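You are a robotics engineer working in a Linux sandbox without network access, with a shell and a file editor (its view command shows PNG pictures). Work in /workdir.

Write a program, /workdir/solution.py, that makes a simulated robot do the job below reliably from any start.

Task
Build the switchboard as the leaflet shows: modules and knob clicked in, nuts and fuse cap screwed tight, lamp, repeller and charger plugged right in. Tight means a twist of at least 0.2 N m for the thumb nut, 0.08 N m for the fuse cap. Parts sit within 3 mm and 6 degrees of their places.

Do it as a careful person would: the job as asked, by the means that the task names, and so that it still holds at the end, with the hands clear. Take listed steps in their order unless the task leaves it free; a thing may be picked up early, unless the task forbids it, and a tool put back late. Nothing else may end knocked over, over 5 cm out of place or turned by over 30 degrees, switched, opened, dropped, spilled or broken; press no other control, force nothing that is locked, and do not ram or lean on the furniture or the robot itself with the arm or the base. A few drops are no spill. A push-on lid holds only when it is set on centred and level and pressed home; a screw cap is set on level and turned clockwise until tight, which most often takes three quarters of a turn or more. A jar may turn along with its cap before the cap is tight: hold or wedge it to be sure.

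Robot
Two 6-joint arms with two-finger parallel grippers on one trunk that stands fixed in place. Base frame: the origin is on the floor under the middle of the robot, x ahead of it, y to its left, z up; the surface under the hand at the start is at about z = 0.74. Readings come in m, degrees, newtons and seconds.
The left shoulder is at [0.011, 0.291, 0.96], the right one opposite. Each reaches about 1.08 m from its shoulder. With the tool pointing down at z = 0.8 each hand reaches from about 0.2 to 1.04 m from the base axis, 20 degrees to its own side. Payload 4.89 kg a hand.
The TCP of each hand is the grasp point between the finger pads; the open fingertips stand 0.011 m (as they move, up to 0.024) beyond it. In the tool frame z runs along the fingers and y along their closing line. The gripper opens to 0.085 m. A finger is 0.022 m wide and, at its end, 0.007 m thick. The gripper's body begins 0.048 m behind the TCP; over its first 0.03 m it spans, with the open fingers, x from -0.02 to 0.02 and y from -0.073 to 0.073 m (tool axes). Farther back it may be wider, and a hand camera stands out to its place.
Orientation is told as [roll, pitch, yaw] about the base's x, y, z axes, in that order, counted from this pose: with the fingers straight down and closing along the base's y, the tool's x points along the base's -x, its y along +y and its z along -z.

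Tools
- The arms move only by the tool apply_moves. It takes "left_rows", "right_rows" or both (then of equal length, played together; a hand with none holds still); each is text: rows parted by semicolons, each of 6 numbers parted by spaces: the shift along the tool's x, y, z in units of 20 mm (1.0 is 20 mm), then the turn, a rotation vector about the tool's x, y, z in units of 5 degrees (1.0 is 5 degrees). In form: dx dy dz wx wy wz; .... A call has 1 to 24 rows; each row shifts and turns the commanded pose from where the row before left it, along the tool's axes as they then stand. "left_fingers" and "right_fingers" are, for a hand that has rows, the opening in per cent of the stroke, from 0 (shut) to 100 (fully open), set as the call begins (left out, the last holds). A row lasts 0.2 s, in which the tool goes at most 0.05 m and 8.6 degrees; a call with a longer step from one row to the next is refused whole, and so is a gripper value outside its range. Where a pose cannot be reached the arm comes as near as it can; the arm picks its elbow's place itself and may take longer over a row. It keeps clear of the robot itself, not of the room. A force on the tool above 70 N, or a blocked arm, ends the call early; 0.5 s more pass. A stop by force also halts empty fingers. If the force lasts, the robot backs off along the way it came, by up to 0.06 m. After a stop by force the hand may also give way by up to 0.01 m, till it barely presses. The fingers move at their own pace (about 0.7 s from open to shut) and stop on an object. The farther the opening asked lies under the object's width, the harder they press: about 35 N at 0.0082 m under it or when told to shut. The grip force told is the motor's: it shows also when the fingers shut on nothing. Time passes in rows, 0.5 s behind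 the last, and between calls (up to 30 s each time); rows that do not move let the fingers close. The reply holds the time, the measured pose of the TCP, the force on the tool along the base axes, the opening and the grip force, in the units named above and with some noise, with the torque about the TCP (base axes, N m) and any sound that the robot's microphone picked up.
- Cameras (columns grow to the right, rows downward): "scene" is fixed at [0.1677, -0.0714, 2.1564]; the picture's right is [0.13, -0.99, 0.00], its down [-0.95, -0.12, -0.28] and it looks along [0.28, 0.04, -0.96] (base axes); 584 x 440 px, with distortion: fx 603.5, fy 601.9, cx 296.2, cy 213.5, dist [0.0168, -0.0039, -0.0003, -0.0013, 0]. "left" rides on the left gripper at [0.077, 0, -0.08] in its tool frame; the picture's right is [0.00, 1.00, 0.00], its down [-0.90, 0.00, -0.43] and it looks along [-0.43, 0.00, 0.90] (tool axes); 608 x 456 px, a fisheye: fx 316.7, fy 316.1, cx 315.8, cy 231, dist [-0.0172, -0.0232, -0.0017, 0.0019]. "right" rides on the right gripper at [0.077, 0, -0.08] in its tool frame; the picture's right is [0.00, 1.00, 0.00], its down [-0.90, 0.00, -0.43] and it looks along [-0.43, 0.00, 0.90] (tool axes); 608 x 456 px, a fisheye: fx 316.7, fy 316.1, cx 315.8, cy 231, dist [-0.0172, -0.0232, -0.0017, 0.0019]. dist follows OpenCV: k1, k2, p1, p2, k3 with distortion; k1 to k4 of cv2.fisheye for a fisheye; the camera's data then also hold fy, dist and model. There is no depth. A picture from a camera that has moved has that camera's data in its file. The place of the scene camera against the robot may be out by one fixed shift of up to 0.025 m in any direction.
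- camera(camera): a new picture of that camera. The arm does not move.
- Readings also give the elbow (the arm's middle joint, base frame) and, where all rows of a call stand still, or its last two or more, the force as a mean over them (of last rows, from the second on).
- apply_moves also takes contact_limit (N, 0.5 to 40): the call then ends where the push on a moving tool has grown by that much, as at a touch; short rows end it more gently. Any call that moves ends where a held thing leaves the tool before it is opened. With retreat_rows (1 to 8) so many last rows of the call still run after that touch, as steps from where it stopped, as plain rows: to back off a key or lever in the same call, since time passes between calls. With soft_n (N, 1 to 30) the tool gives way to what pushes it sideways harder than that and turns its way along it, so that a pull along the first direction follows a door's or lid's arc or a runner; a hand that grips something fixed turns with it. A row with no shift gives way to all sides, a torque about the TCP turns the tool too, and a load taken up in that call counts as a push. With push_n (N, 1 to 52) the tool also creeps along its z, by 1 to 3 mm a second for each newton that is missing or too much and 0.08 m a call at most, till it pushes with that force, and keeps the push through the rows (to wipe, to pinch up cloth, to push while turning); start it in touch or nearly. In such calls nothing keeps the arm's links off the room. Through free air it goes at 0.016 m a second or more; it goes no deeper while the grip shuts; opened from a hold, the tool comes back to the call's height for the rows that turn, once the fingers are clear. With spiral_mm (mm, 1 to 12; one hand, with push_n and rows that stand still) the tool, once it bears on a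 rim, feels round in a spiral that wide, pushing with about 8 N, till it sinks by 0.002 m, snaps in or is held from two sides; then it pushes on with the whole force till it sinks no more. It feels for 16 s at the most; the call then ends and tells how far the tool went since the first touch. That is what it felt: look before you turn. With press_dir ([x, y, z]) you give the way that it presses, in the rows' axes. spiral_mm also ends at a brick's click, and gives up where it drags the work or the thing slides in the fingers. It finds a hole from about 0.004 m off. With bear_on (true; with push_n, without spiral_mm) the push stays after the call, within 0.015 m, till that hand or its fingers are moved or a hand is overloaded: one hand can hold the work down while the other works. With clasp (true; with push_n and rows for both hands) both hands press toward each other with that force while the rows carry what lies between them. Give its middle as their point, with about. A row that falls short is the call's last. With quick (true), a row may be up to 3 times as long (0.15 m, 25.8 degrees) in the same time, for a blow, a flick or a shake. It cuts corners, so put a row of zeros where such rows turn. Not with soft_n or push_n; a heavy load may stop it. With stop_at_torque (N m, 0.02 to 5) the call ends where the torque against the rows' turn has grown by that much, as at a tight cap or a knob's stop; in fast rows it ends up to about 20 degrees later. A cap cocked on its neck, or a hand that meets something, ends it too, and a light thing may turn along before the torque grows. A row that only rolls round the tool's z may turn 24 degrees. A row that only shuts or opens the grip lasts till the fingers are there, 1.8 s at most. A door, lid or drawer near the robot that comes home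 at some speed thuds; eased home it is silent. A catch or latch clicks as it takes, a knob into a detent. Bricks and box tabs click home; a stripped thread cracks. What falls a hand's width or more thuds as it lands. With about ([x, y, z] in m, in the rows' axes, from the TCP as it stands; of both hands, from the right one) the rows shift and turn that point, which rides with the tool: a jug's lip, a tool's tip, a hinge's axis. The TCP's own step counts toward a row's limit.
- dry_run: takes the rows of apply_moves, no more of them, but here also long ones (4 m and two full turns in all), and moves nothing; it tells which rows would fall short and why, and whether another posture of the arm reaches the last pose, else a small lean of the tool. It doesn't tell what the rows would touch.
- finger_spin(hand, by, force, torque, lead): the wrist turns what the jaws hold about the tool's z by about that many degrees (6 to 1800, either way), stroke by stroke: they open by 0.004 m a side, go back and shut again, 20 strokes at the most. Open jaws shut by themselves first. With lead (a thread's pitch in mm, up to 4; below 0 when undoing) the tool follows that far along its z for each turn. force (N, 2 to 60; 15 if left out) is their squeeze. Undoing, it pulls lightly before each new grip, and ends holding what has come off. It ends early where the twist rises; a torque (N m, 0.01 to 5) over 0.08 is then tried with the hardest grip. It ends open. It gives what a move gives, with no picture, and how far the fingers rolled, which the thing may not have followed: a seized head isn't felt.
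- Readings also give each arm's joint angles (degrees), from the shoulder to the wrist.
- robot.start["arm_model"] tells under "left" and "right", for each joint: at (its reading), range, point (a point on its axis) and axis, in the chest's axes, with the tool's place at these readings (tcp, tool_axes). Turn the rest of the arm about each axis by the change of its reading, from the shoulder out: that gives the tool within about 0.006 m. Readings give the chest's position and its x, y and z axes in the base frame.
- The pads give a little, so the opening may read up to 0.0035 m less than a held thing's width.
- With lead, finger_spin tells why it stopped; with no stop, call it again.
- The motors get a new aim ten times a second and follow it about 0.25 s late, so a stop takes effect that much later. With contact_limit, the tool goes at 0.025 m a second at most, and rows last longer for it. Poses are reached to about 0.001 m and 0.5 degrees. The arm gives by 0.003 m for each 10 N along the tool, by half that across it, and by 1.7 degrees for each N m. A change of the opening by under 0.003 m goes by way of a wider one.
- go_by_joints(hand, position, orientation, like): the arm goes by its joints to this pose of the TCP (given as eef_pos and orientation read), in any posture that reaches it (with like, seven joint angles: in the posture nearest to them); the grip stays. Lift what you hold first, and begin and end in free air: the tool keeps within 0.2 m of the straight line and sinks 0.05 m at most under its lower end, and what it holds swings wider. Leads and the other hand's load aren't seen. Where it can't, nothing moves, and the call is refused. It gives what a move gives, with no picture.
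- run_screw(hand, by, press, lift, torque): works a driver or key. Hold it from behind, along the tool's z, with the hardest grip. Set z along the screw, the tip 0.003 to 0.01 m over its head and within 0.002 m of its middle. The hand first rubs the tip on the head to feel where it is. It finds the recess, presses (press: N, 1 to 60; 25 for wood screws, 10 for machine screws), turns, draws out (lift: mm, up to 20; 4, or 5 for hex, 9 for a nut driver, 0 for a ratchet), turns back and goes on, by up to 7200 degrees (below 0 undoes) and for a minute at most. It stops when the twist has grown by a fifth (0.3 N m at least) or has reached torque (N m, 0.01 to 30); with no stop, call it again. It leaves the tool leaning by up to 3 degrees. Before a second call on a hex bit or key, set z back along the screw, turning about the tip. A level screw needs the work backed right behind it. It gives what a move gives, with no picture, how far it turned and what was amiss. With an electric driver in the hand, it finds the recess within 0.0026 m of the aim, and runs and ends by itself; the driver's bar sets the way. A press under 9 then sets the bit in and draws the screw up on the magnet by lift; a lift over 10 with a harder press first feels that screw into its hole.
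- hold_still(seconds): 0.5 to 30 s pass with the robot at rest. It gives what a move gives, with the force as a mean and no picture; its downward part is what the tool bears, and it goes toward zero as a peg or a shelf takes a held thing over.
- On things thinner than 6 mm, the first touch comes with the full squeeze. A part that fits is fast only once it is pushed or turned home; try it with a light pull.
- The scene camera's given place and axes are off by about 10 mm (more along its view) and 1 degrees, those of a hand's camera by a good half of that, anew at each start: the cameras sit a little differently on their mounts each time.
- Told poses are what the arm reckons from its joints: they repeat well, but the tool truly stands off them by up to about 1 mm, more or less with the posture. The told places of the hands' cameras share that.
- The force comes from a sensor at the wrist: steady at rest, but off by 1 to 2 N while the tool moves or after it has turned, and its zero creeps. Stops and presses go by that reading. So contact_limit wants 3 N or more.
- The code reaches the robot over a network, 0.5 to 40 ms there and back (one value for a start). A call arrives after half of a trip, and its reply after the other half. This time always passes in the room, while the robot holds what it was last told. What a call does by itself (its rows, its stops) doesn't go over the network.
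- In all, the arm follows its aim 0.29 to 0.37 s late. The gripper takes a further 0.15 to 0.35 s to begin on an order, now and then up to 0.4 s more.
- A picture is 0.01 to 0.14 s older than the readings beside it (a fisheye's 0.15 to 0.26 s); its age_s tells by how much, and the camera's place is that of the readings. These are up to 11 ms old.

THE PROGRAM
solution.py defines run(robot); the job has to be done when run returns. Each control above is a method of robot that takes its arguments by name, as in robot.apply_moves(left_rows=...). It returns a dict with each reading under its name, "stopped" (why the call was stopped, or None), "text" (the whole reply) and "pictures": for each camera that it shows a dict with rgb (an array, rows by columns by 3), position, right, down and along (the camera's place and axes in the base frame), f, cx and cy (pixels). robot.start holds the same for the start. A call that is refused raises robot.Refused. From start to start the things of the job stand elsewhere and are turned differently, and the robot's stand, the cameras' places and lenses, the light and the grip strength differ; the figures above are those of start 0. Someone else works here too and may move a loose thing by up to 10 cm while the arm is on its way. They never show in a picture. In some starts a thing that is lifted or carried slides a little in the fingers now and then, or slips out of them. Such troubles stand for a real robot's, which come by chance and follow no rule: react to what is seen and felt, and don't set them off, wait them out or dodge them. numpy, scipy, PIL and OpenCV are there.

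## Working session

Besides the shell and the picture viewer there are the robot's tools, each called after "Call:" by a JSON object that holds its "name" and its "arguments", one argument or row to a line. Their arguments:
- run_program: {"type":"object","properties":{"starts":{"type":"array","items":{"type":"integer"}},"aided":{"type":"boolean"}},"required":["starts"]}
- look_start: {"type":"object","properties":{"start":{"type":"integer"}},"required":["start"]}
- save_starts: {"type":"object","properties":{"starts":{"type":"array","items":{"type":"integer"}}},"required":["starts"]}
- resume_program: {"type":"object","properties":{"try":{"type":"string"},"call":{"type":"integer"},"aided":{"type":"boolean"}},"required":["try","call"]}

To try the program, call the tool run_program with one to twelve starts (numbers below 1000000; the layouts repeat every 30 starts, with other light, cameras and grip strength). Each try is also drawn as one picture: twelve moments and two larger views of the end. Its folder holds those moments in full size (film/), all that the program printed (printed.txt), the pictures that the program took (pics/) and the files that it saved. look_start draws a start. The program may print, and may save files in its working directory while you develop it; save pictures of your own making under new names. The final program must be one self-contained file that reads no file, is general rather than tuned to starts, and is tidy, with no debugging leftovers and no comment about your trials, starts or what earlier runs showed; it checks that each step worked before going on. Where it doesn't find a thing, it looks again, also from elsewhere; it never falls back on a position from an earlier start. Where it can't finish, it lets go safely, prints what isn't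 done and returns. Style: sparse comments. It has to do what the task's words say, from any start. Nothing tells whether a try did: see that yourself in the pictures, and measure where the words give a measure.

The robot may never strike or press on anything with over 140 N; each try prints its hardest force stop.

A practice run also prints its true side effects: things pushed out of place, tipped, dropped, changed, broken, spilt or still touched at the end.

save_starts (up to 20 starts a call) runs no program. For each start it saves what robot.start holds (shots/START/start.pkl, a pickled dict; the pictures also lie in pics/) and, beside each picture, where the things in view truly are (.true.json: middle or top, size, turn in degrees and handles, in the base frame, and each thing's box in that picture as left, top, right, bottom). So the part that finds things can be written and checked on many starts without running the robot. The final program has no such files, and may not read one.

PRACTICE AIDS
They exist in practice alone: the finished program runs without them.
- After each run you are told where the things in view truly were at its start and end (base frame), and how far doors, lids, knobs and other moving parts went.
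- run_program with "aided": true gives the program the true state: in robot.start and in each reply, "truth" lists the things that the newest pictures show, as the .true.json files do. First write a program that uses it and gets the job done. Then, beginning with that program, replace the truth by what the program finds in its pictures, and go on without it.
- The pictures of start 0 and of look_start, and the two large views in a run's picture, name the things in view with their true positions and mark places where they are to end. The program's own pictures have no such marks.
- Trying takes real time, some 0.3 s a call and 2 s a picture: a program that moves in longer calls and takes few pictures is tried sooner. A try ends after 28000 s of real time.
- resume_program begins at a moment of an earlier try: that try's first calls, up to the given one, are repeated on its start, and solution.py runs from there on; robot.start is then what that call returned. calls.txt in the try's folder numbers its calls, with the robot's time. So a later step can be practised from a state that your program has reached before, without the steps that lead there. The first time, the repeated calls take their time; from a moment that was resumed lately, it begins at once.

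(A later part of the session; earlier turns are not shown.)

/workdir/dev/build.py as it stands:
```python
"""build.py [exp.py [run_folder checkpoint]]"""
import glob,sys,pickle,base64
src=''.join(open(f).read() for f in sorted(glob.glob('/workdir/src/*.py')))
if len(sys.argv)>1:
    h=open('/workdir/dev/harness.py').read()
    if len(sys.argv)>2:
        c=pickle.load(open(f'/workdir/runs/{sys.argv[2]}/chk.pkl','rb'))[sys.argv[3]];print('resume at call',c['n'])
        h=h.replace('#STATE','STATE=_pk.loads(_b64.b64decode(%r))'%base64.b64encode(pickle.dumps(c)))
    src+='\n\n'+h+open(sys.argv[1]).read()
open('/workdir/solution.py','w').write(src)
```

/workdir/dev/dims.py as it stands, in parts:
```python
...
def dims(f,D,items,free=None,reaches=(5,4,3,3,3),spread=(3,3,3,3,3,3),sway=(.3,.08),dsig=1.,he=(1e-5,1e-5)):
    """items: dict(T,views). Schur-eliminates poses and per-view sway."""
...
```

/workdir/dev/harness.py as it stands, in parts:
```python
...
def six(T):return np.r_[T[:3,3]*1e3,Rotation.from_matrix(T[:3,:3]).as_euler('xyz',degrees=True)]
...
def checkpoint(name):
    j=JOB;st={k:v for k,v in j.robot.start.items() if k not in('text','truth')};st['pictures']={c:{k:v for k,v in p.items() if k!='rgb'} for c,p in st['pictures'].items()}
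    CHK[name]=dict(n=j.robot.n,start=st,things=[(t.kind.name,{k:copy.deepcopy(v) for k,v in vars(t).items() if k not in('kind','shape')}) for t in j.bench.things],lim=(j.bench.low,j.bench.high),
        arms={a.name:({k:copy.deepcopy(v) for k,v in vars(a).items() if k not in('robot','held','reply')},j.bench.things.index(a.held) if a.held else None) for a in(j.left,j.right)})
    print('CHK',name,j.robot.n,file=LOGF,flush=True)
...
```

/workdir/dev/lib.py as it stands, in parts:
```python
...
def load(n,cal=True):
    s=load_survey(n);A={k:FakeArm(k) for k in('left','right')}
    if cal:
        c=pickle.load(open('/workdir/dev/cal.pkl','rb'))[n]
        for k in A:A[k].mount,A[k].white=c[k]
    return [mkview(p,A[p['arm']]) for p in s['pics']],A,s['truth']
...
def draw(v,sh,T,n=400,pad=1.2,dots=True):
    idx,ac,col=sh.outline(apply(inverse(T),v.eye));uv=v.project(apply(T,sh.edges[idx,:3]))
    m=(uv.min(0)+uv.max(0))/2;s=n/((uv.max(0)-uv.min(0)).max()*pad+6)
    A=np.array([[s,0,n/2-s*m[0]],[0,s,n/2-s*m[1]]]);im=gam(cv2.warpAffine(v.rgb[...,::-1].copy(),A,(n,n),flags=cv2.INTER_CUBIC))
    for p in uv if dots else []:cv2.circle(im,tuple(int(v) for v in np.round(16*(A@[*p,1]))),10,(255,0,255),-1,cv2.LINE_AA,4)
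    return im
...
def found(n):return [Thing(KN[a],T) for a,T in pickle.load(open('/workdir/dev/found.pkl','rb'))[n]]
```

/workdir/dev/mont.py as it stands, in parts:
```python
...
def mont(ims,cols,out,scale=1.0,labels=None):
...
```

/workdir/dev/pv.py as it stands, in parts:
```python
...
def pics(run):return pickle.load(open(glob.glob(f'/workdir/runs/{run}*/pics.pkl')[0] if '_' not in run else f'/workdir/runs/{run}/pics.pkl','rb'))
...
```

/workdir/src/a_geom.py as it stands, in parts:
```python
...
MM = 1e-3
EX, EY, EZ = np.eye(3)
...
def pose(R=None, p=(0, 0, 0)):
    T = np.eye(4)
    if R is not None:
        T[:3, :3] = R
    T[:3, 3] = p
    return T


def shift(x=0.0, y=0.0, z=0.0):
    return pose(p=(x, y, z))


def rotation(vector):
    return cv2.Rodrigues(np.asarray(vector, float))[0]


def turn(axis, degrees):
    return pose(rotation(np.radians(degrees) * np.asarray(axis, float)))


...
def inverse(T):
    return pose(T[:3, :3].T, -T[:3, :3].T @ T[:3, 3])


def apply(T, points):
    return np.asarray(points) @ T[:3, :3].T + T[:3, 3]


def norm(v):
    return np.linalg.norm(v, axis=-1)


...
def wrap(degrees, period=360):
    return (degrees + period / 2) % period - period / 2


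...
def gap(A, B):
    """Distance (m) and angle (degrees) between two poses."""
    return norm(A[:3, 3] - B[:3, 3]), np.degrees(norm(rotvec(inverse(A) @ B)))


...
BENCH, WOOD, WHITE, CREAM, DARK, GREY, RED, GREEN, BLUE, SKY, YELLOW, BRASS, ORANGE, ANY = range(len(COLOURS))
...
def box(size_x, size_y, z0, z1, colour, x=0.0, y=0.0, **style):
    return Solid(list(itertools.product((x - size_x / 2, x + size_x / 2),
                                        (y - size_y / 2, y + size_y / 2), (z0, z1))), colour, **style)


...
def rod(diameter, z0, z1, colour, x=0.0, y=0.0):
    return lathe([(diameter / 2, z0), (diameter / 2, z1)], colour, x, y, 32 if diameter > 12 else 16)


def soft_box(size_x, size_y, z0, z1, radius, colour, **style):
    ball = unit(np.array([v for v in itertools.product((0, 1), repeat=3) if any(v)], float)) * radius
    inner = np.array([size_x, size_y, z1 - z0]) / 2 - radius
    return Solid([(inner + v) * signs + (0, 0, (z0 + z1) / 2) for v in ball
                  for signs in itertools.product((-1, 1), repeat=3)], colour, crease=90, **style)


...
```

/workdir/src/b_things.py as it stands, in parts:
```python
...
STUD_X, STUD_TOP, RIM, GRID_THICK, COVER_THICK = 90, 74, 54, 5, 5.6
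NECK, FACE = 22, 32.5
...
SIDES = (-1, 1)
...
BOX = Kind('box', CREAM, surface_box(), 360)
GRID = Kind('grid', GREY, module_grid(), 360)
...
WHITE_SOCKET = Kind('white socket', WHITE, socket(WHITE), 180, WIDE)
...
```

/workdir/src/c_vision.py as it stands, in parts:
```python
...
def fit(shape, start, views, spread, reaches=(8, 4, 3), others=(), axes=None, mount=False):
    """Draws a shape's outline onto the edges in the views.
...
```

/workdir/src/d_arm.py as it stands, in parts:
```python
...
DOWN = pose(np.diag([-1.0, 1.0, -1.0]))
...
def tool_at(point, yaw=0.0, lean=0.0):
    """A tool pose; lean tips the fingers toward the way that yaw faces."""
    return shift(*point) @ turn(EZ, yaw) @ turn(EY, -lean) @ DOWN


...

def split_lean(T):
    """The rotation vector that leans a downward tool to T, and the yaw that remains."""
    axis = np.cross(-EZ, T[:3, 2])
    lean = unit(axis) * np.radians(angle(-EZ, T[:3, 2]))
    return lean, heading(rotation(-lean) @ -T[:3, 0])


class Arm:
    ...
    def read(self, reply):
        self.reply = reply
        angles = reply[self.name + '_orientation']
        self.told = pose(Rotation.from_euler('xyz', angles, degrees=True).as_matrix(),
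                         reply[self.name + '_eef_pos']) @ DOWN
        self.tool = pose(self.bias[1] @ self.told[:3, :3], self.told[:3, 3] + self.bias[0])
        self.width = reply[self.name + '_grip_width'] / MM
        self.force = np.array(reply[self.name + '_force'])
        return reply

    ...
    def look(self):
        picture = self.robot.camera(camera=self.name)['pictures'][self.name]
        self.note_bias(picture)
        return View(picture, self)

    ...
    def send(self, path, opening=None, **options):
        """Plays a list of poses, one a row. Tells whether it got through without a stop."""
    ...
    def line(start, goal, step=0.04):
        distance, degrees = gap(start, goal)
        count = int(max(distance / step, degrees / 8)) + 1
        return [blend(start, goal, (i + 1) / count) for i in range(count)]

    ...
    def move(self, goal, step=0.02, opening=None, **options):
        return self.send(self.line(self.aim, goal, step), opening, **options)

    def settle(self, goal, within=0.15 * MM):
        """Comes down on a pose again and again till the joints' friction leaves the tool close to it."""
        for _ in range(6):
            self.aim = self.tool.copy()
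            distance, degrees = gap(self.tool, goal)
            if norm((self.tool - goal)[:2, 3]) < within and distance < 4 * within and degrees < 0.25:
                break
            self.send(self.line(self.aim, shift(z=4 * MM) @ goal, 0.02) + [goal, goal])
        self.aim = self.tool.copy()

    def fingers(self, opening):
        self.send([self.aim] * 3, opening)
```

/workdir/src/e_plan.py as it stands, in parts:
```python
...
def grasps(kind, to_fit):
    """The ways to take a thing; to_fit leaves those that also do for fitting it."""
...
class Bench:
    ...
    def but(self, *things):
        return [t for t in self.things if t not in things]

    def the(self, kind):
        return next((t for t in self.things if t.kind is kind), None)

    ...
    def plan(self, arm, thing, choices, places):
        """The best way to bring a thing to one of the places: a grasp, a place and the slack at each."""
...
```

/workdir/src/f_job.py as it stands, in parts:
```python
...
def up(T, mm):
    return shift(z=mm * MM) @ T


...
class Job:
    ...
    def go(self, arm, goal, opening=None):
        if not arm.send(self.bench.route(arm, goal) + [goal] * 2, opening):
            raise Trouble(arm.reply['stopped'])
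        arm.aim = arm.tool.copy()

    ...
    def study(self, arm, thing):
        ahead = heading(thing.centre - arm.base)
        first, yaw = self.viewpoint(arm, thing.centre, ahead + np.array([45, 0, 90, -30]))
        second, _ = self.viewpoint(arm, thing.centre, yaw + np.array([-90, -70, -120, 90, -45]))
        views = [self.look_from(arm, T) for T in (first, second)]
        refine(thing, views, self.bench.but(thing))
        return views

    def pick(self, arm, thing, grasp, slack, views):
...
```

```bash
cd /workdir
cat > dev/t3.py <<'E'
from dims import *
def f(D):
    s=[soft_box(D['bx'],D['by'],0,D['bz'],4,WOOD,pitch=4),box(D['X'],D['Y'],D['bz'],D['fl'],CREAM,pitch=4),box(D['lx'],D['ly'],D['bz'],D['bz']+.5,CREAM,y=-D['lc'],pitch=4),box(13,15,27,40,DARK,x=-60,y=72.5,pitch=8,faint=False)]
    for k in SIDES:
        s+=[box(D['X'],D['t'],D['fl'],D['rim'],CREAM,y=k*(D['Y']-D['t'])/2,pitch=4),box(D['t'],D['Y']-2*D['t'],D['fl'],D['rim'],CREAM,x=k*(D['X']-D['t'])/2,pitch=4),
            box(D['px'],D['py'],D['fl'],D['pz'],CREAM,x=k*D['pc'],pitch=3),rod(D['sd'],D['pz'],D['sz'],BRASS,x=k*90)]
        s+=[box(D['rl'],D['rw'],D['fl'],D['rz'],ORANGE,y=k*y,pitch=6) for y in(D['r1'],D['r2'])]
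    return s
D=dict(bx=244,by=176,bz=18,X=208,Y=130,fl=21,lx=90,ly=14,lc=76,t=4,rim=54,px=18,py=18,pz=53,pc=90,sd=5.6,sz=74,rl=146,rw=3,rz=29,r1=24,r2=42)
items=[]
for n in [0,2,3,4,9,11,14,17,20,25]:
    V,A,tr=load(n);t=[t for t in found(n) if t.kind is BOX][0]
    for k in 'lr':
        vs=[v for v in V if v.tag==k+'box'];items.append(dict(T=fit(BOX.shape,t.pose,vs,(3,3,3,1,1,1),(8,5,3))[0],views=vs))
sh=dims(f,D,items,[k for k in D if k not in('X',)],spread=(2,2,2,1,1,1),reaches=(5,4,3,3,3,3))
mont([draw(v,sh,items[i]['T'],900,.85,d)[130:770] for i,j in((0,1),(11,0)) for v in items[i]['views'][j:j+1] for d in(1,0)],2,'view/a.png')
E
python dev/t3.py
```

```text
{'bx': 243.41, 'by': 175.35, 'bz': 18.75, 'Y': 130.19, 'fl': 21.36, 'lx': 90.11, 'ly': 14.14, 'lc': 76.06, 't': 4.08, 'rim': 54.08, 'px': 18.76, 'py': 16.91, 'pz': 54.56, 'pc': 91.02, 'sd': 5.7, 'sz': 73.9, 'rl': 147.76, 'rw': 4.04, 'rz': 30.18, 'r1': 24.0, 'r2': 42.01} support 0.751
```

View /workdir/view/a.png

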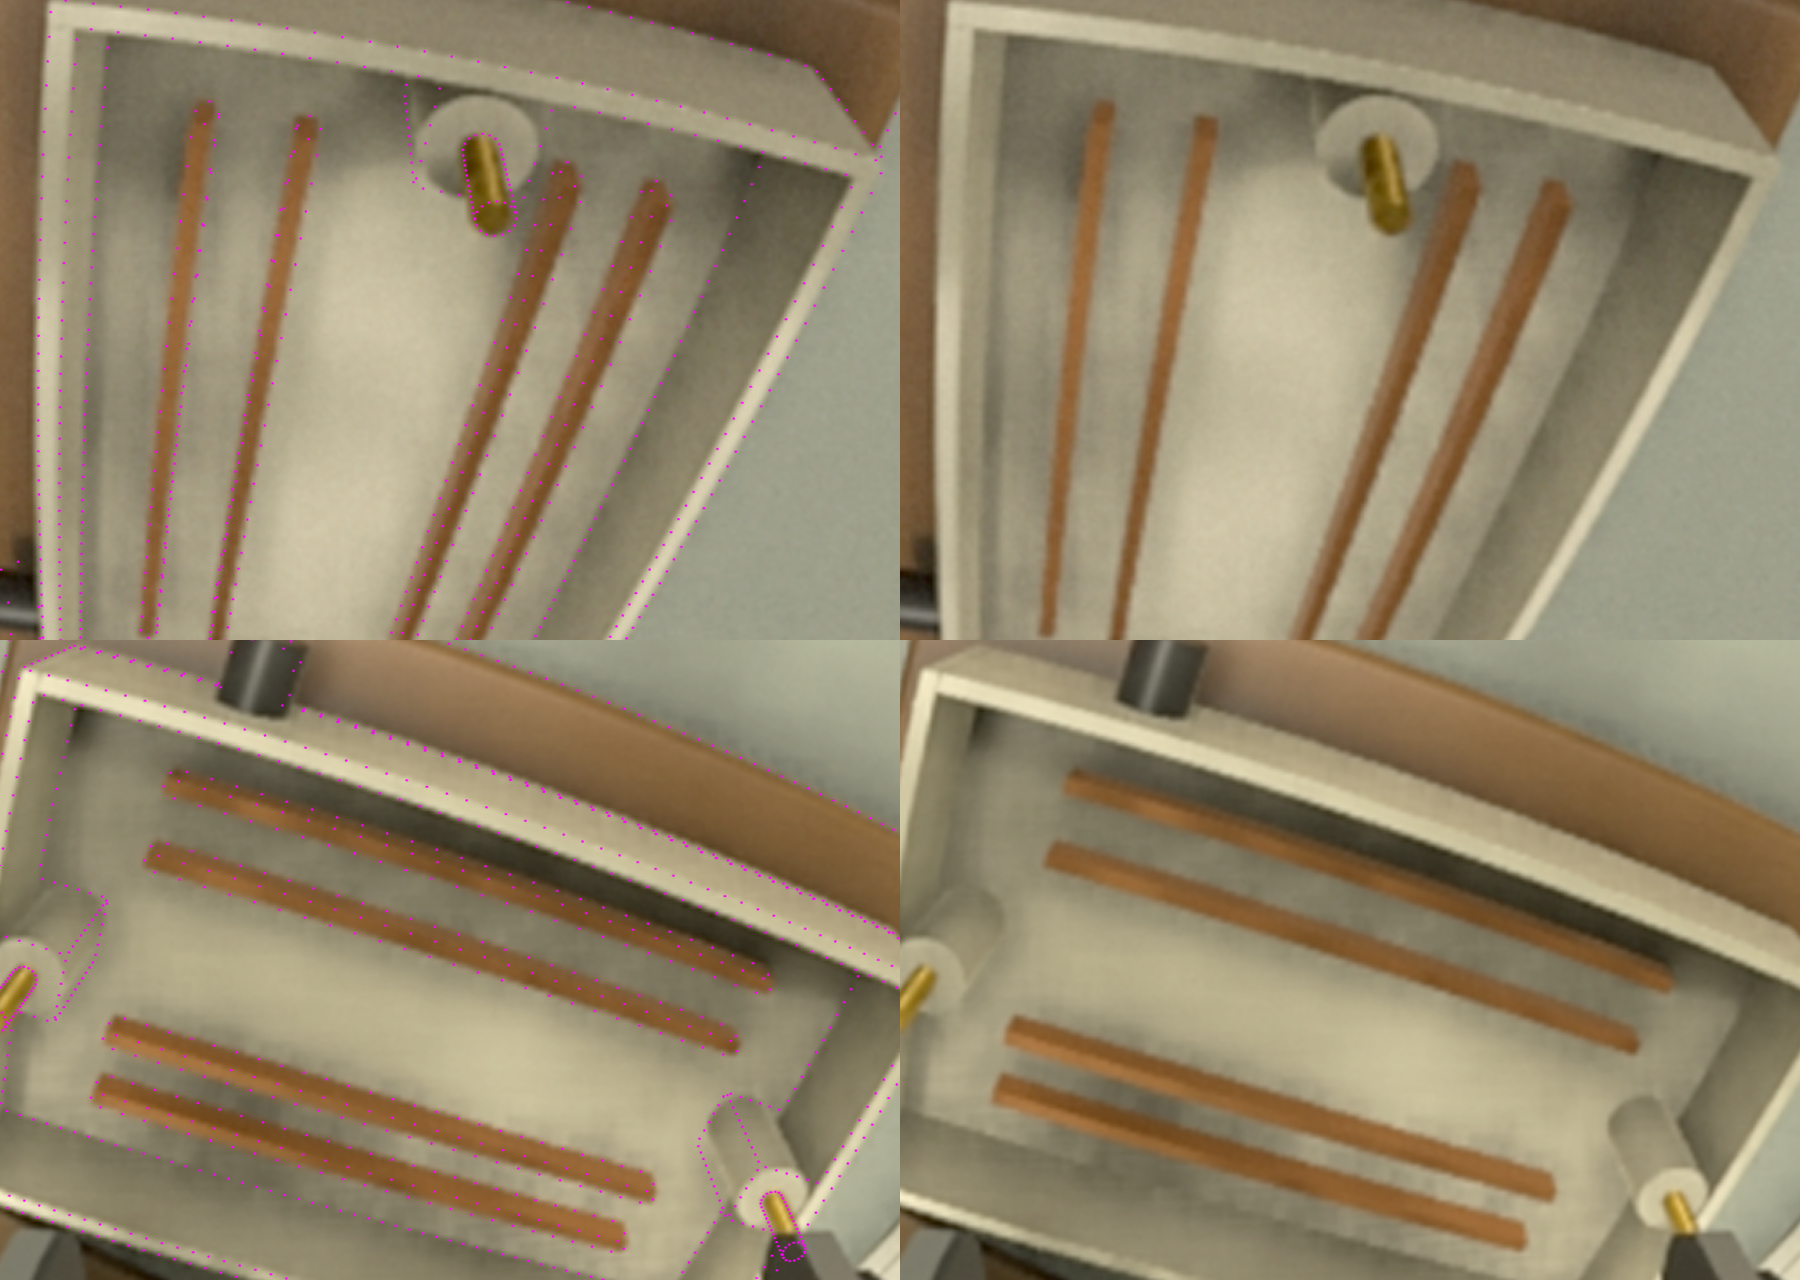

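```bash
cd /workdir && python - <<'E'
p='src/d_arm.py';s=open(p).read()
a=s.index('    def settle(');b=s.index('    def fingers(')
s=s[:a]+'''    def settle(self, goal):
        """The arm reaches poses in steps of 1 mm and half a degree; this takes the one nearest to goal."""
        for _ in range(3):
            self.aim = self.tool.copy()
            steps = np.round(0.92 * (goal - self.tool)[:3, 3] / MM)
            turns = np.round(1.8 * wrap(euler(goal) - euler(self.tool))) / 2
            if not steps.any() and not turns.any():
                return
            T = from_euler(self.tool[:3, 3] + steps * MM, euler(self.tool) + turns)
            self.send(self.line(self.aim, T, 0.006) + [T])
        self.aim = self.tool.copy()

'''+s[b:]
s=s.replace('''def split_lean(T):''','''def euler(T):
    return Rotation.from_matrix((T @ DOWN)[:3, :3]).as_euler('xyz', degrees=True)


def from_euler(point, angles):
    return pose(Rotation.from_euler('xyz', angles, degrees=True).as_matrix(), point) @ DOWN


def split_lean(T):''')
s=s.replace('''        angles = reply[self.name + '_orientation']
        self.told = pose(Rotation.from_euler('xyz', angles, degrees=True).as_matrix(),
                         reply[self.name + '_eef_pos']) @ DOWN
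''','''        self.told = from_euler(reply[self.name + '_eef_pos'], reply[self.name + '_orientation'])
''')
open(p,'w').write(s)
E
cat > dev/common.py <<'E'
def bring(j,A,t,host,local,entry):
    b=j.bench;views=j.study(A,t)
    syms=[turn(EZ,a) for a in range(0,360,t.kind.period or 30)]
    t0=_time.time();grasp,place,s1,s2=b.plan(A,t,grasps(t.kind,True),[host.pose@local@S for S in syms]);print(t.kind.name,'plan %.1fs'%(_time.time()-t0),six(grasp.pose).round(),s1,s2,'%.2f %.2f'%(t.support,t.likeness))
    local=inverse(host.pose)@place
    j.pick(A,t,grasp,s1,views);print(' width',A.width)
    j.go(A,up(place,entry+7)@inverse(A.hold))
    v=A.look();t.pose=A.tool@A.hold
    T,s=fit(t.shape,t.pose,[v],(1,1,1,1,2,2),(8,5,3),[],A.tool);print(' held',v.number,six(inverse(t.pose)@T),round(s,2));t.pose=T;A.hold=inverse(A.tool)@T
    T,s=fit(host.shape,host.pose,[v],(1.5,1.5,1.5,.3,.3,.5),(8,5,3),b.but(host));print(' host',six(inverse(host.pose)@T),round(s,2));host.pose=T;place=T@local
    A.settle(up(place,entry+3)@inverse(A.hold));t.place=place
    return place
def err(A,place):return six(inverse(place)@A.tool@A.hold)
def say(A,place,tag):
    o=A.reply;print('  ',tag,err(A,place).round(1),'F',A.force,'M',o[A.name+'_torque'],'w%.1f'%A.width,[l[:230] for l in o['text'].split('\n') if l.strip() and not l.startswith(('clock','left','right','chest','stops so')) and "row's line" not in l],'STOP'*bool(o['stopped']))
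def leave(j,A,slack=3):
    t=A.held;t.pose=t.place;t.fitted=True;A.fingers(A.width+2*slack);A.held=None;A.aim=A.tool.copy();A.move(up(A.aim,40),.01)
E
cat dev/common.py > dev/e3.py; cat >> dev/e3.py <<'E'
def main(j):
    b=j.bench;R=j.right;g=b.the(GRID)
    place=bring(j,R,b.the(WHITE_SOCKET),g,shift(-.048,.033,(GRID_THICK-NECK)*MM),22);checkpoint('hover')
    H=inverse(R.hold)
    for d in[(0,0,0),(1,0,0),(2,0,0),(3,0,0),(-1,0,0),(-2,0,0),(0,1,0),(0,2,0),(0,-1,0),(0,-2,0),(0,0,2),(0,0,4)]:
        P=place@shift(d[0]*MM,d[1]*MM)@turn(EZ,d[2])
        R.settle(up(P,25)@H);e=err(R,place).round(1)[[0,1,5]];R.move(up(R.aim,-13),.003,contact_limit=6);say(R,place,e);R.move(up(P,25)@H,.005)
    R.settle(up(place,25)@H);R.move(up(R.aim,-28),.003,contact_limit=6);say(R,place,'down');checkpoint('touch')
    for f in(8,12,16,20,25,30,40):
        R.send([R.aim]*5,push_n=f);say(R,place,f)
    R.look()
    R.aim=R.tool.copy();R.send([R.aim]*2);say(R,place,'relax')
    R.move(up(R.aim,4),.002,contact_limit=5);say(R,place,'pull')
    leave(j,R);R.look()
E
python dev/build.py dev/e3.py 013_start11 grid
```

```text
resume at call 61
```

Call:
{"name": "resume_program", "arguments": {
  "try": "013_start11",
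  "call": 61
}}

```text
start 11: the program ran to its end; ended at 143 s after 6 calls; force stops 0; side effects: none; picture: runs/014_start11/film.png
truly, at the start (base frame, m): surface box middle [0.752, 0.0, 0.777], turned 12.0 degrees; module grid middle [0.48, 0.292, 0.752], turned -41.0 degrees; cover plate middle [0.774, 0.318, 0.772], turned -102.0 degrees; cartridge fuse middle [0.654, -0.449, 0.752], turned -26.0 degrees; socket module middle [0.788, -0.17, 0.764], turned -90.0 degrees; switch module middle [0.703, -0.155, 0.766], turned -90.0 degrees; switch module middle [0.703, -0.199, 0.766], turned -90.0 degrees; socket module middle [0.788, -0.245, 0.764], turned -90.0 degrees; fuse module middle [0.703, -0.243, 0.77], turned -90.0 degrees; pilot module middle [0.703, -0.287, 0.765], turned -90.0 degrees; dimmer module middle [0.703, -0.331, 0.771], turned -90.0 degrees; switch module middle [0.703, -0.375, 0.766], turned -90.0 degrees; socket module middle [0.788, -0.32, 0.764], turned -90.0 degrees; thumb nut middle [0.489, -0.166, 0.747], turned -138.0 degrees; thumb nut middle [0.63, -0.249, 0.755], turned -127.0 degrees; fuse cap middle [0.647, -0.313, 0.76], turned -22.0 degrees
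truly, at the end (base frame, m): surface box middle [0.752, 0.0, 0.777], turned 12.0 degrees; module grid middle [0.753, 0.0, 0.792], turned 12.0 degrees; cover plate middle [0.774, 0.318, 0.772], turned -102.0 degrees; cartridge fuse middle [0.654, -0.449, 0.752], turned -26.0 degrees; socket module middle [0.788, -0.17, 0.764], turned -90.0 degrees; switch module middle [0.703, -0.155, 0.766], turned -90.0 degrees; switch module middle [0.703, -0.199, 0.766], turned -90.0 degrees; socket module middle [0.788, -0.245, 0.764], turned -90.0 degrees; fuse module middle [0.703, -0.243, 0.77], turned -90.0 degrees; pilot module middle [0.703, -0.287, 0.765], turned -90.0 degrees; dimmer module middle [0.703, -0.331, 0.771], turned -90.0 degrees; switch module middle [0.703, -0.375, 0.766], turned -90.0 degrees; socket module middle [0.788, -0.32, 0.764], turned -90.0 degrees; thumb nut middle [0.63, -0.249, 0.755], turned -127.0 degrees; fuse cap middle [0.647, -0.313, 0.76], turned -22.0 degrees; dimmer knob middle [0.781, -0.432, 0.748], turned 117.0 degrees
white socket plan 0.3s [  0.   0.  46. 180.   0.  90.] 6 3 0.75 0.89
Traceback (most recent call last):
  File "solution.py", line 1263, in run
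    try:main(j)
        ~~~~^^^
  File "solution.py", line 1286, in main
    place=bring(j,R,b.the(WHITE_SOCKET),g,shift(-.048,.033,(GRID_THICK-NECK)*MM),22);checkpoint('hover')
  File "solution.py", line 1272, in bring
    j.pick(A,t,grasp,s1,views);print(' width',A.width)
    ~~~~~~^^^^^^^^^^^^^^^^^^^^
  File "solution.py", line 1212, in pick
    arm.settle(up(T, 28), 0.4 * MM)
    ~~~~~~~~~~^^^^^^^^^^^^^^^^^^^^^
TypeError: Arm.settle() takes 2 positional arguments but 3 were given

{'end': 67}
```

```bash
cd /workdir && sed -i 's/arm.settle(up(T, 28), 0.4 \* MM)/arm.settle(up(T, 28))/' src/f_job.py && python dev/build.py dev/e3.py 013_start11 grid
```

```text
resume at call 61
```

Call:
{"name": "resume_program", "arguments": {
  "try": "013_start11",
  "call": 61
}}

```text
start 11: the program ran to its end; ended at 244 s after 83 calls; force stops 0; side effects: none; picture: runs/015_start11/film.png
truly, at the start (base frame, m): surface box middle [0.752, 0.0, 0.777], turned 12.0 degrees; module grid middle [0.48, 0.292, 0.752], turned -41.0 degrees; cover plate middle [0.774, 0.318, 0.772], turned -102.0 degrees; cartridge fuse middle [0.654, -0.449, 0.752], turned -26.0 degrees; socket module middle [0.788, -0.17, 0.764], turned -90.0 degrees; switch module middle [0.703, -0.155, 0.766], turned -90.0 degrees; switch module middle [0.703, -0.199, 0.766], turned -90.0 degrees; socket module middle [0.788, -0.245, 0.764], turned -90.0 degrees; fuse module middle [0.703, -0.243, 0.77], turned -90.0 degrees; pilot module middle [0.703, -0.287, 0.765], turned -90.0 degrees; dimmer module middle [0.703, -0.331, 0.771], turned -90.0 degrees; switch module middle [0.703, -0.375, 0.766], turned -90.0 degrees; socket module middle [0.788, -0.32, 0.764],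 turned -90.0 degrees; thumb nut middle [0.489, -0.166, 0.747], turned -138.0 degrees; thumb nut middle [0.63, -0.249, 0.755], turned -127.0 degrees; fuse cap middle [0.647, -0.313, 0.76], turned -22.0 degrees
truly, at the end (base frame, m): surface box middle [0.752, 0.0, 0.777], turned 12.0 degrees; module grid middle [0.753, -0.001, 0.792], turned 12.0 degrees; cover plate middle [0.774, 0.318, 0.772], turned -102.0 degrees; cartridge fuse middle [0.654, -0.449, 0.752], turned -26.0 degrees; socket module middle [0.699, 0.023, 0.806], turned 12.0 degrees; switch module middle [0.703, -0.155, 0.766], turned -90.0 degrees; switch module middle [0.703, -0.199, 0.766], turned -90.0 degrees; socket module middle [0.788, -0.245, 0.764], turned -90.0 degrees; fuse module middle [0.703, -0.243, 0.77], turned -90.0 degrees; pilot module middle [0.703, -0.287, 0.765], turned -90.0 degrees; dimmer module middle [0.703, -0.331, 0.771], turned -90.0 degrees; switch module middle [0.703, -0.375, 0.766], turned -90.0 degrees; socket module middle [0.788, -0.32, 0.764], turned -90.0 degrees; thumb nut middle [0.489, -0.166, 0.747], turned -138.0 degrees; thumb nut middle [0.63, -0.249, 0.755], turned -127.0 degrees; fuse cap middle [0.647, -0.313, 0.76], turned -22.0 degrees
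white socket plan 0.3s [  0.   0.  46. 180.   0.  90.] 6 3 0.75 0.89
 width 46.699999999999996
 held 3 [ 0.09 -0.02 -0.43  0.19 -0.06 -0.14] 0.68
 host [ 0.66 -1.14 -1.33 -0.07  0.52 -0.05] 0.74
   [-0.3  0.4 -0.1] [-0.7  0.3 11.9 -0.   0.4 -0.1] F [0.3 0.3 0.7] M [-0.02, 0.04, 0.01] w46.7 [] 
   [ 0.7  0.2 -0.1] [ 0.8  0.2 11.7 -0.1  0.4 -0.1] F [-0.1 -0.4 -0.5] M [0.06, -0.03, 0.02] w46.7 [] 
   [ 1.4 -0.1 -0.1] [ 1.1 -0.1 12.3  0.2  0.1 -0.1] F [-0.3  0.4  0.2] M [-0.06, -0.03, 0.0] w46.7 [] 
   [ 3.2 -0.2 -0.1] [ 3.4 -0.3 20.8 -0.2 -0.2 -0.1] F [0.4 0.4 1.8] M [-0.04, -0.01, 0.01] w46.7 [] STOP
   [-0.5 -0.2 -0.1] [-0.6  0.  12.   0.2  0.1  0. ] F [ 0.1  0.7 -0.4] M [-0.1, 0.0, 0.01] w46.7 [] 
   [-1.4 -0.2  0. ] [-1.1 -0.2 12.5 -0.2 -0.2 -0.1] F [-1.  -0.1  0.9] M [-0.02, -0.06, 0.0] w46.7 [] 
   [ 0.4  0.9 -0.1] [-0.   0.2 12.5  0.2  0.1 -0.1] F [-0.5  0.1  0.3] M [0.02, -0.06, 0.01] w46.7 [] 
   [ 0.7  1.9 -0.1] [ 0.4  1.8 20.8  0.3  0.2  0. ] F [ 0.4 -0.7  1.6] M [0.06, -0.05, 0.01] w46.7 [] STOP
   [ 0.6 -1.5  0. ] [ 0.3 -1.3 11.8 -0.1 -0.1  0. ] F [-0.2 -0.1  0. ] M [0.0, -0.02, 0.01] w46.7 [] 
   [ 0.8 -2.2  0. ] [ 0.5 -1.6 12.3 -0.1 -0.1  0. ] F [-0.5  0.2  0.4] M [-0.03, -0.07, 0.02] w46.7 [] 
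   [0.2 0.  2. ] [-0.1 -0.1 21.  -0.1 -0.1  2. ] F [-0.5  0.   1.6] M [-0.01, -0.09, 0.01] w46.7 [] STOP
   [0.1 0.3 3.8] [ 0.   0.4 20.8  0.2  0.   3.8] F [-0.2  0.   2.4] M [-0.06, -0.02, 0.01] w46.7 [] STOP
   down [-0.7  1.3 20.9  0.2  0.1 -0.2] F [0.6 0.7 0.6] M [-0.1, -0.02, 0.01] w46.7 [] STOP
   8 [-0.9  1.2 20.7  0.3  0.2 -0.2] F [-1.   0.2  7.6] M [-0.17, -0.05, -0.02] w46.7 [] 
   12 [-1.1  1.2 20.6  0.3  0.3 -0.2] F [-0.1  1.1 11.5] M [-0.2, -0.01, 0.01] w46.7 [] 
   16 [-1.   1.1 20.5  0.6  0.3 -0.1] F [-1.5 -0.9 15.8] M [-0.31, -0.06, 0.05] w46.7 [] 
   20 [-1.   1.  20.5  0.5  0.4 -0.1] F [-2.6  0.2 21.1] M [-0.29, 0.01, 0.05] w46.7 [] 
   25 [-0.9  0.8 20.5  0.4  0.4  0. ] F [-3.9 -0.2 25.1] M [-0.28, 0.05, 0.1] w46.7 [] 
   30 [-0.5  0.4 20.1  0.3  0.4  0.1] F [-5.  -0.9 28.7] M [-0.29, 0.11, 0.15] w46.7 [] 
   40 [-1.  -4.6  6.6 -0.5  0.3 -0.1] F [-8.8  7.5 35.2] M [0.01, 0.33, -0.04] w46.7 [] 
   relax [-0.6 -4.8  6.5 -0.6  0.3 -0.1] F [-8.6  7.6 35.3] M [0.02, 0.35, -0.03] w46.7 [] 
   pull [-0.5 -4.9  6.9 -0.6  0.3 -0.1] F [0.1 1.  0.9] M [-0.04, 0.0, -0.01] w46.7 [] STOP
{'hover': 78, 'touch': 131, 'end': 144}
```

```bash
cd /workdir && python dev/pv.py 015 3 2z 3z 3zn 4zn 5zn 5n; sed -n '/^12[6-9]/,/^131/p' runs/015_start11/log.txt | cut -c1-200
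```

```text
126 t220 r  {'contact_limit': 6, 'right_rows': 5} p[698.8  21.4 844. ] o[0.0, 0.1, 106.1] F[-0.2, 0.0, 2.4] M[-0.06, -0.02, 0.01] w46.7 g38.0 ["stopped in row 5 (right hand): the force on the tool cha
127 t221 r  {'right_rows': 1} p[697.9  22.2 847.8] o[0.0, 0.0, 106.1] F[0.5, 0.0, 0.0] M[0.0, 0.06, -0.01] w46.7 g37.8 
128 t222 r  {'right_rows': 2} p[699.5  20.9 847.7] o[0.0, 0.0, 102.7] F[0.2, 0.0, 0.5] M[0.0, 0.02, 0.01] w46.7 g37.7 
129 t223 r  {'right_rows': 2} p[697.9  22.3 847.7] o[0.0, 0.0, 102.1] F[0.4, -0.2, 0.3] M[0.03, 0.03, 0.0] w46.7 g37.4 
130 t225 r  {'right_rows': 2} p[699.9  20.6 847.6] o[0.0, 0.0, 102.1] F[0.3, -0.7, 0.6] M[0.1, 0.03, 0.0] w46.7 g37.2 
131 t226 r  {'contact_limit': 6, 'right_rows': 10} p[699.6  20.7 844.1] o[-0.1, 0.1, 102.1] F[0.6, 0.7, 0.6] M[-0.1, -0.02, 0.01] w46.7 g37.5 ["stopped in row 5 (right hand): the force on the tool cha
```

View /workdir/view/a.png

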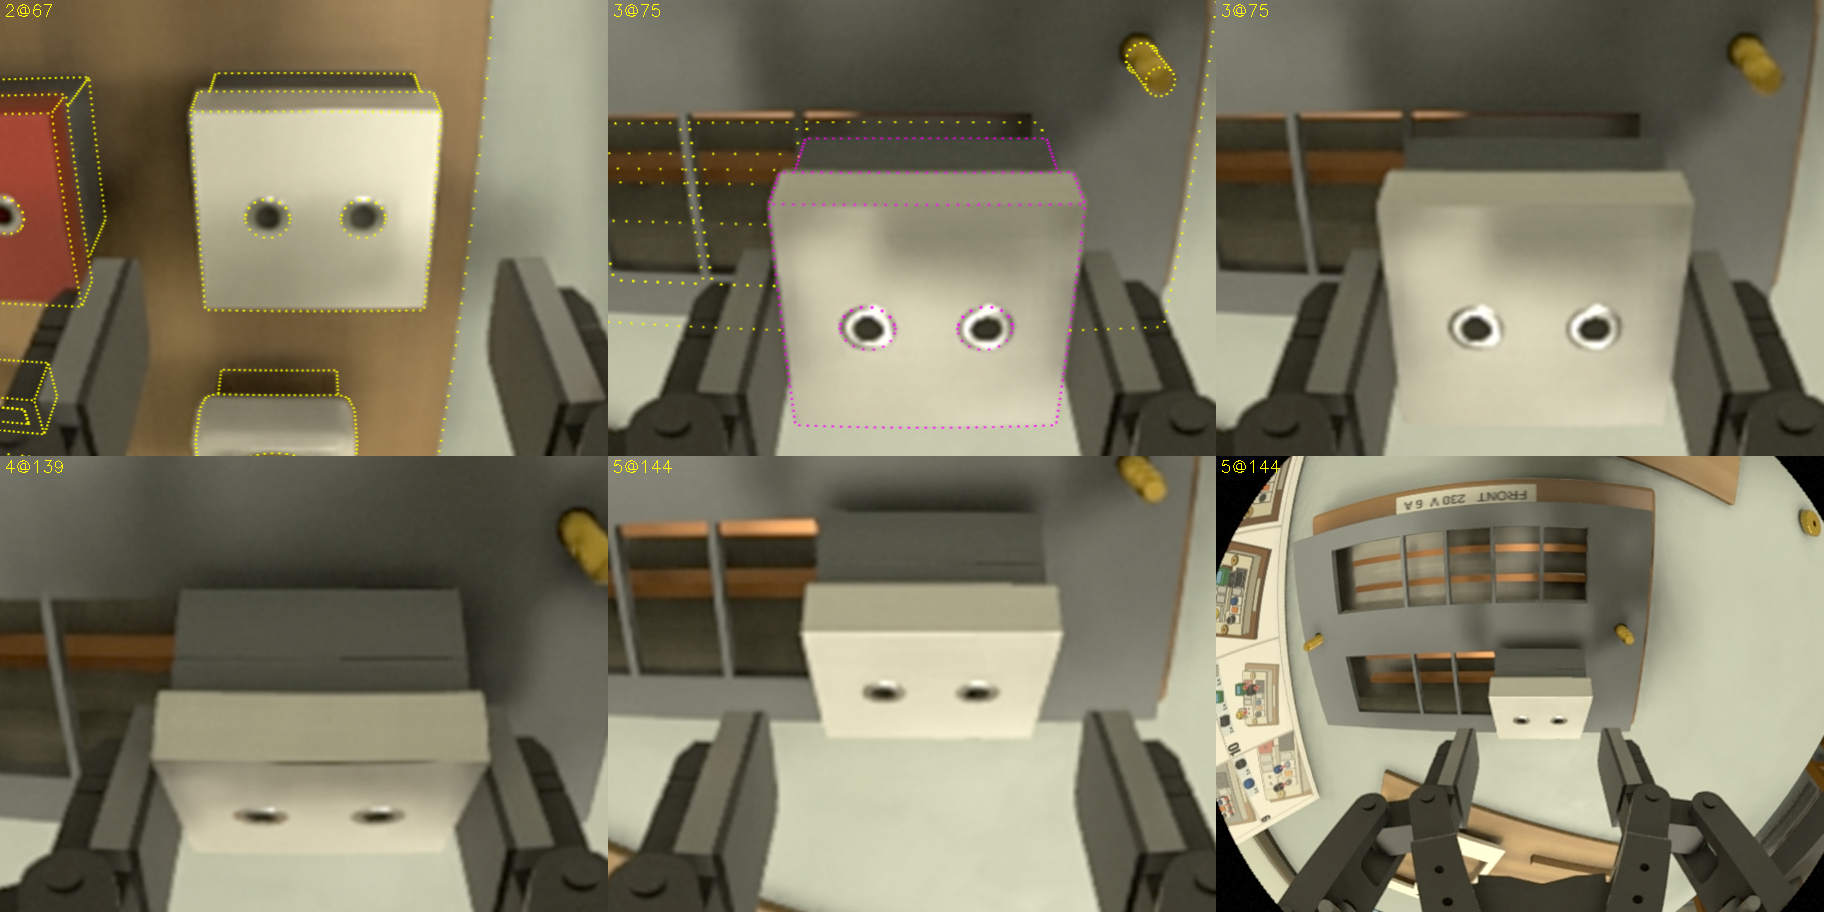

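```bash
cd /workdir && cat > dev/e2.py <<'E'
def main(j):
    b=j.bench;R=j.right
    T=tool_at((.7,0.02,.9),40);j.go(R,T,50);R.look();T=R.aim.copy()
    def e():return '(%.1f %.1f %.1f)'%tuple((R.told[:3,3]-[.7,.02,.9])*1e3)
    def do(tag,path,n=3,**k):
        R.send(path,**k);s=e()
        for i in range(n):R.send([R.aim]);s+=e()
        print(tag,s)
    do('start',[T])
    for d in[(1,0,0),(1,0,0),(-1,0,0),(-1,0,0),(0,1,0),(0,1,0),(0,-1,0),(0,-1,0),(3,0,0),(-3,0,0),(0,0,1),(0,0,-1),(0,0,-10),(0,0,10)]:do(d,[shift(*np.array(d)*MM)@R.aim])
    for d in[(1,0,0),(1,0,0),(-1,0,0),(-1,0,0)]:do(('cl',d),[shift(*np.array(d)*MM)@R.aim],1,contact_limit=10)
    for d in[(.3,0,0)]*4+[(-.3,0,0)]*4:do(('cl',d),[shift(*np.array(d)*MM)@R.aim],0,contact_limit=10)
    for d in[(.3,0,0)]*4+[(-.3,0,0)]*4:do(('soft',d),[shift(*np.array(d)*MM)@R.aim],0,soft_n=10)
    for d in[(1,0,0),(-1,0,0),(0,1,0),(0,-1,0)]:do(('long',d),[shift(*np.array(d)*MM)@R.aim]*12,1)
E
python dev/build.py dev/e2.py 013_start11 grid
```

```text
resume at call 61
```

Call:
{"name": "resume_program", "arguments": {
  "try": "013_start11",
  "call": 61
}}

```text
start 11: the program ran to its end; ended at 229 s after 94 calls; force stops 0; side effects: none; picture: runs/016_start11/film.png
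truly, at the start (base frame, m): surface box middle [0.752, 0.0, 0.777], turned 12.0 degrees; module grid middle [0.48, 0.292, 0.752], turned -41.0 degrees; cover plate middle [0.774, 0.318, 0.772], turned -102.0 degrees; cartridge fuse middle [0.654, -0.449, 0.752], turned -26.0 degrees; socket module middle [0.788, -0.17, 0.764], turned -90.0 degrees; switch module middle [0.703, -0.155, 0.766], turned -90.0 degrees; switch module middle [0.703, -0.199, 0.766], turned -90.0 degrees; socket module middle [0.788, -0.245, 0.764], turned -90.0 degrees; fuse module middle [0.703, -0.243, 0.77], turned -90.0 degrees; pilot module middle [0.703, -0.287, 0.765], turned -90.0 degrees; dimmer module middle [0.703, -0.331, 0.771], turned -90.0 degrees; switch module middle [0.703, -0.375, 0.766], turned -90.0 degrees; socket module middle [0.788, -0.32, 0.764], turned -90.0 degrees; thumb nut middle [0.489, -0.166, 0.747], turned -138.0 degrees; thumb nut middle [0.63, -0.249, 0.755], turned -127.0 degrees; fuse cap middle [0.647, -0.313, 0.76], turned -22.0 degrees
truly, at the end (base frame, m): surface box middle [0.752, 0.0, 0.777], turned 12.0 degrees; module grid middle [0.753, 0.0, 0.792], turned 12.0 degrees; cover plate middle [0.774, 0.318, 0.772], turned -102.0 degrees; cartridge fuse middle [0.654, -0.449, 0.752], turned -26.0 degrees; socket module middle [0.788, -0.17, 0.764], turned -90.0 degrees; switch module middle [0.703, -0.155, 0.766], turned -90.0 degrees; switch module middle [0.703, -0.199, 0.766], turned -90.0 degrees; socket module middle [0.788, -0.245, 0.764], turned -90.0 degrees; fuse module middle [0.703, -0.243, 0.77], turned -90.0 degrees; pilot module middle [0.703, -0.287, 0.765], turned -90.0 degrees; dimmer module middle [0.703, -0.331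, 0.771], turned -90.0 degrees; switch module middle [0.703, -0.375, 0.766], turned -90.0 degrees; socket module middle [0.788, -0.32, 0.764], turned -90.0 degrees; thumb nut middle [0.489, -0.166, 0.747], turned -138.0 degrees; thumb nut middle [0.63, -0.249, 0.755], turned -127.0 degrees; fuse cap middle [0.647, -0.313, 0.76], turned -22.0 degrees
start (-0.4 0.3 -0.7)(-0.4 0.3 -0.7)(-0.4 0.3 -0.7)(-0.4 0.3 -0.7)
(1, 0, 0) (0.9 0.2 -0.6)(1.0 0.2 -0.6)(1.0 0.2 -0.6)(1.0 0.2 -0.6)
(1, 0, 0) (1.5 0.9 -0.5)(1.6 0.9 -0.5)(1.6 0.9 -0.5)(1.6 0.9 -0.5)
(-1, 0, 0) (1.0 0.2 -0.6)(1.0 0.2 -0.6)(1.0 0.2 -0.6)(1.0 0.2 -0.6)
(-1, 0, 0) (0.3 0.9 -0.6)(0.3 0.9 -0.5)(0.3 0.9 -0.6)(0.3 0.9 -0.6)
(0, 1, 0) (-0.4 1.5 -0.6)(-0.4 1.5 -0.5)(-0.4 1.5 -0.6)(-0.4 1.5 -0.5)
(0, 1, 0) (0.0 2.4 -0.6)(0.1 2.4 -0.6)(0.0 2.4 -0.5)(0.1 2.4 -0.5)
(0, -1, 0) (-0.3 1.6 -0.5)(-0.3 1.6 -0.5)(-0.3 1.6 -0.5)(-0.3 1.6 -0.5)
(0, -1, 0) (0.3 1.0 -0.5)(0.3 1.1 -0.5)(0.3 1.1 -0.5)(0.3 1.1 -0.5)
(3, 0, 0) (2.6 0.3 -0.6)(2.9 0.7 -0.6)(2.9 0.7 -0.5)(2.9 0.7 -0.6)
(-3, 0, 0) (0.2 0.9 -0.4)(0.1 0.8 -0.4)(0.2 0.8 -0.4)(0.1 0.8 -0.5)
(0, 0, 1) (0.2 0.7 0.2)(0.3 0.8 0.3)(0.3 0.8 0.3)(0.3 0.8 0.3)
(0, 0, -1) (0.1 0.8 -0.5)(0.1 0.7 -0.5)(0.1 0.8 -0.5)(0.1 0.7 -0.5)
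(0, 0, -10) (-0.4 0.2 -10.8)(-0.3 0.4 -11.2)(-0.3 0.4 -11.2)(-0.3 0.4 -11.2)
(0, 0, 10) (-0.5 0.2 -0.9)(-0.4 0.2 -0.9)(-0.4 0.2 -0.9)(-0.4 0.2 -0.9)
('cl', (1, 0, 0)) (1.1 0.3 -1.0)(1.1 0.4 -1.0)
('cl', (1, 0, 0)) (1.6 1.0 -0.8)(1.7 1.0 -0.8)
('cl', (-1, 0, 0)) (1.2 0.2 -0.7)(1.1 0.3 -0.7)
('cl', (-1, 0, 0)) (0.4 0.8 -0.7)(-0.1 0.4 -0.7)
('cl', (0.3, 0, 0)) (-0.1 0.4 -0.7)
('cl', (0.3, 0, 0)) (-0.1 0.4 -0.7)
('cl', (0.3, 0, 0)) (0.7 -0.1 -0.6)
('cl', (0.3, 0, 0)) (1.3 0.5 -0.6)
('cl', (-0.3, 0, 0)) (1.4 0.5 -0.6)
('cl', (-0.3, 0, 0)) (0.2 0.7 -0.6)
('cl', (-0.3, 0, 0)) (0.5 0.5 -0.7)
('cl', (-0.3, 0, 0)) (0.5 0.5 -0.7)
('soft', (0.3, 0, 0)) (0.5 0.5 -0.7)
('soft', (0.3, 0, 0)) (0.5 0.5 -0.7)
('soft', (0.3, 0, 0)) (0.5 0.5 -0.7)
('soft', (0.3, 0, 0)) (0.5 0.5 -0.7)
('soft', (-0.3, 0, 0)) (0.5 0.5 -0.7)
('soft', (-0.3, 0, 0)) (0.5 0.5 -0.7)
('soft', (-0.3, 0, 0)) (0.5 0.5 -0.7)
('soft', (-0.3, 0, 0)) (0.5 0.5 -0.7)
('long', (1, 0, 0)) (0.5 0.5 -0.7)(0.5 0.5 -0.7)
('long', (-1, 0, 0)) (0.5 0.5 -0.7)(0.5 0.5 -0.7)
('long', (0, 1, 0)) (-0.2 1.2 -0.7)(-0.2 1.2 -0.7)
('long', (0, -1, 0)) (-0.2 1.2 -0.7)(-0.2 1.2 -0.7)
{'end': 155}
```

```bash
cd /workdir && python - <<'E'
p='src/d_arm.py';s=open(p).read()
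a=s.index('    def settle(');b=s.index('    def fingers(')
s=s[:a]+'''    def rest(self):
        """A yielding call, after which the commanded pose is the measured one."""
        self.send([self.aim], soft_n=30)
        self.aim = self.tool.copy()

    def settle(self, goal, within=0.3 * MM):
        """Calls move by whole mm along the tool's axes; backing off with a slight lean makes up the fractions."""
        for _ in range(4):
            self.rest()
            miss = inverse(self.tool) @ goal
            if norm(apply(miss, 0.035 * EZ)[:2]) < within and abs(miss[2, 3]) < 0.8 * MM and gap(self.tool, goal)[1] < 0.5:
                return
            miss[:2, 3] += 0.035 * (miss[:2, 2] - np.radians(np.round(2 * np.degrees(miss[:2, 2])) / 2))
            whole = np.round(miss[:3, 3], 3)
            back = pose(rotation(np.radians(np.round(2 * np.degrees(np.cross(EZ, miss[:3, 3] - whole) / 0.012)) / 2)),
                        whole - 0.012 * EZ)
            ends = self.tool @ back, self.tool @ pose(miss[:3, :3], apply(back, 0.012 * EZ))
            for T in ends:
                self.send(self.line(self.aim, T, 0.008) + [T])
        self.rest()

'''+s[b:]
a=s.index('def euler(');b=s.index('def split_lean')
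s=s[:a]+s[b:]
s=s.replace('''        self.told = from_euler(reply[self.name + '_eef_pos'], reply[self.name + '_orientation'])
''','''        angles = Rotation.from_euler('xyz', reply[self.name + '_orientation'], degrees=True)
        self.told = pose(angles.as_matrix(), reply[self.name + '_eef_pos']) @ DOWN
''')
open(p,'w').write(s)
E
cat > dev/e2.py <<'E'
def main(j):
    b=j.bench;R=j.right;rng=np.random.default_rng(0)
    for i in range(10):
        T=tool_at(rng.uniform((.4,-.1,.9),(.75,.1,.91)),rng.uniform(-90,130));j.go(R,T,50);R.look();T=shift(*rng.uniform(-2,2,3)*MM)@T@turn(EZ,rng.uniform(-1,1))
        def e():return '(%.2f %.2f %.1f)'%tuple((apply(inverse(T)@R.tool,.035*EZ)-.035*EZ)*1e3)
        n=j.robot.n;R.settle(T);s=str(j.robot.n-n)+e()
        if i==0:print(R.reply['text'][-300:])
        for d in(3,3,12):R.move(up(R.aim,-d),.003,contact_limit=6);s+=e()
        print(s,six(inverse(T)@R.tool)[3:])
E
python dev/build.py dev/e2.py 013_start11 grid
```

```text
resume at call 61
```

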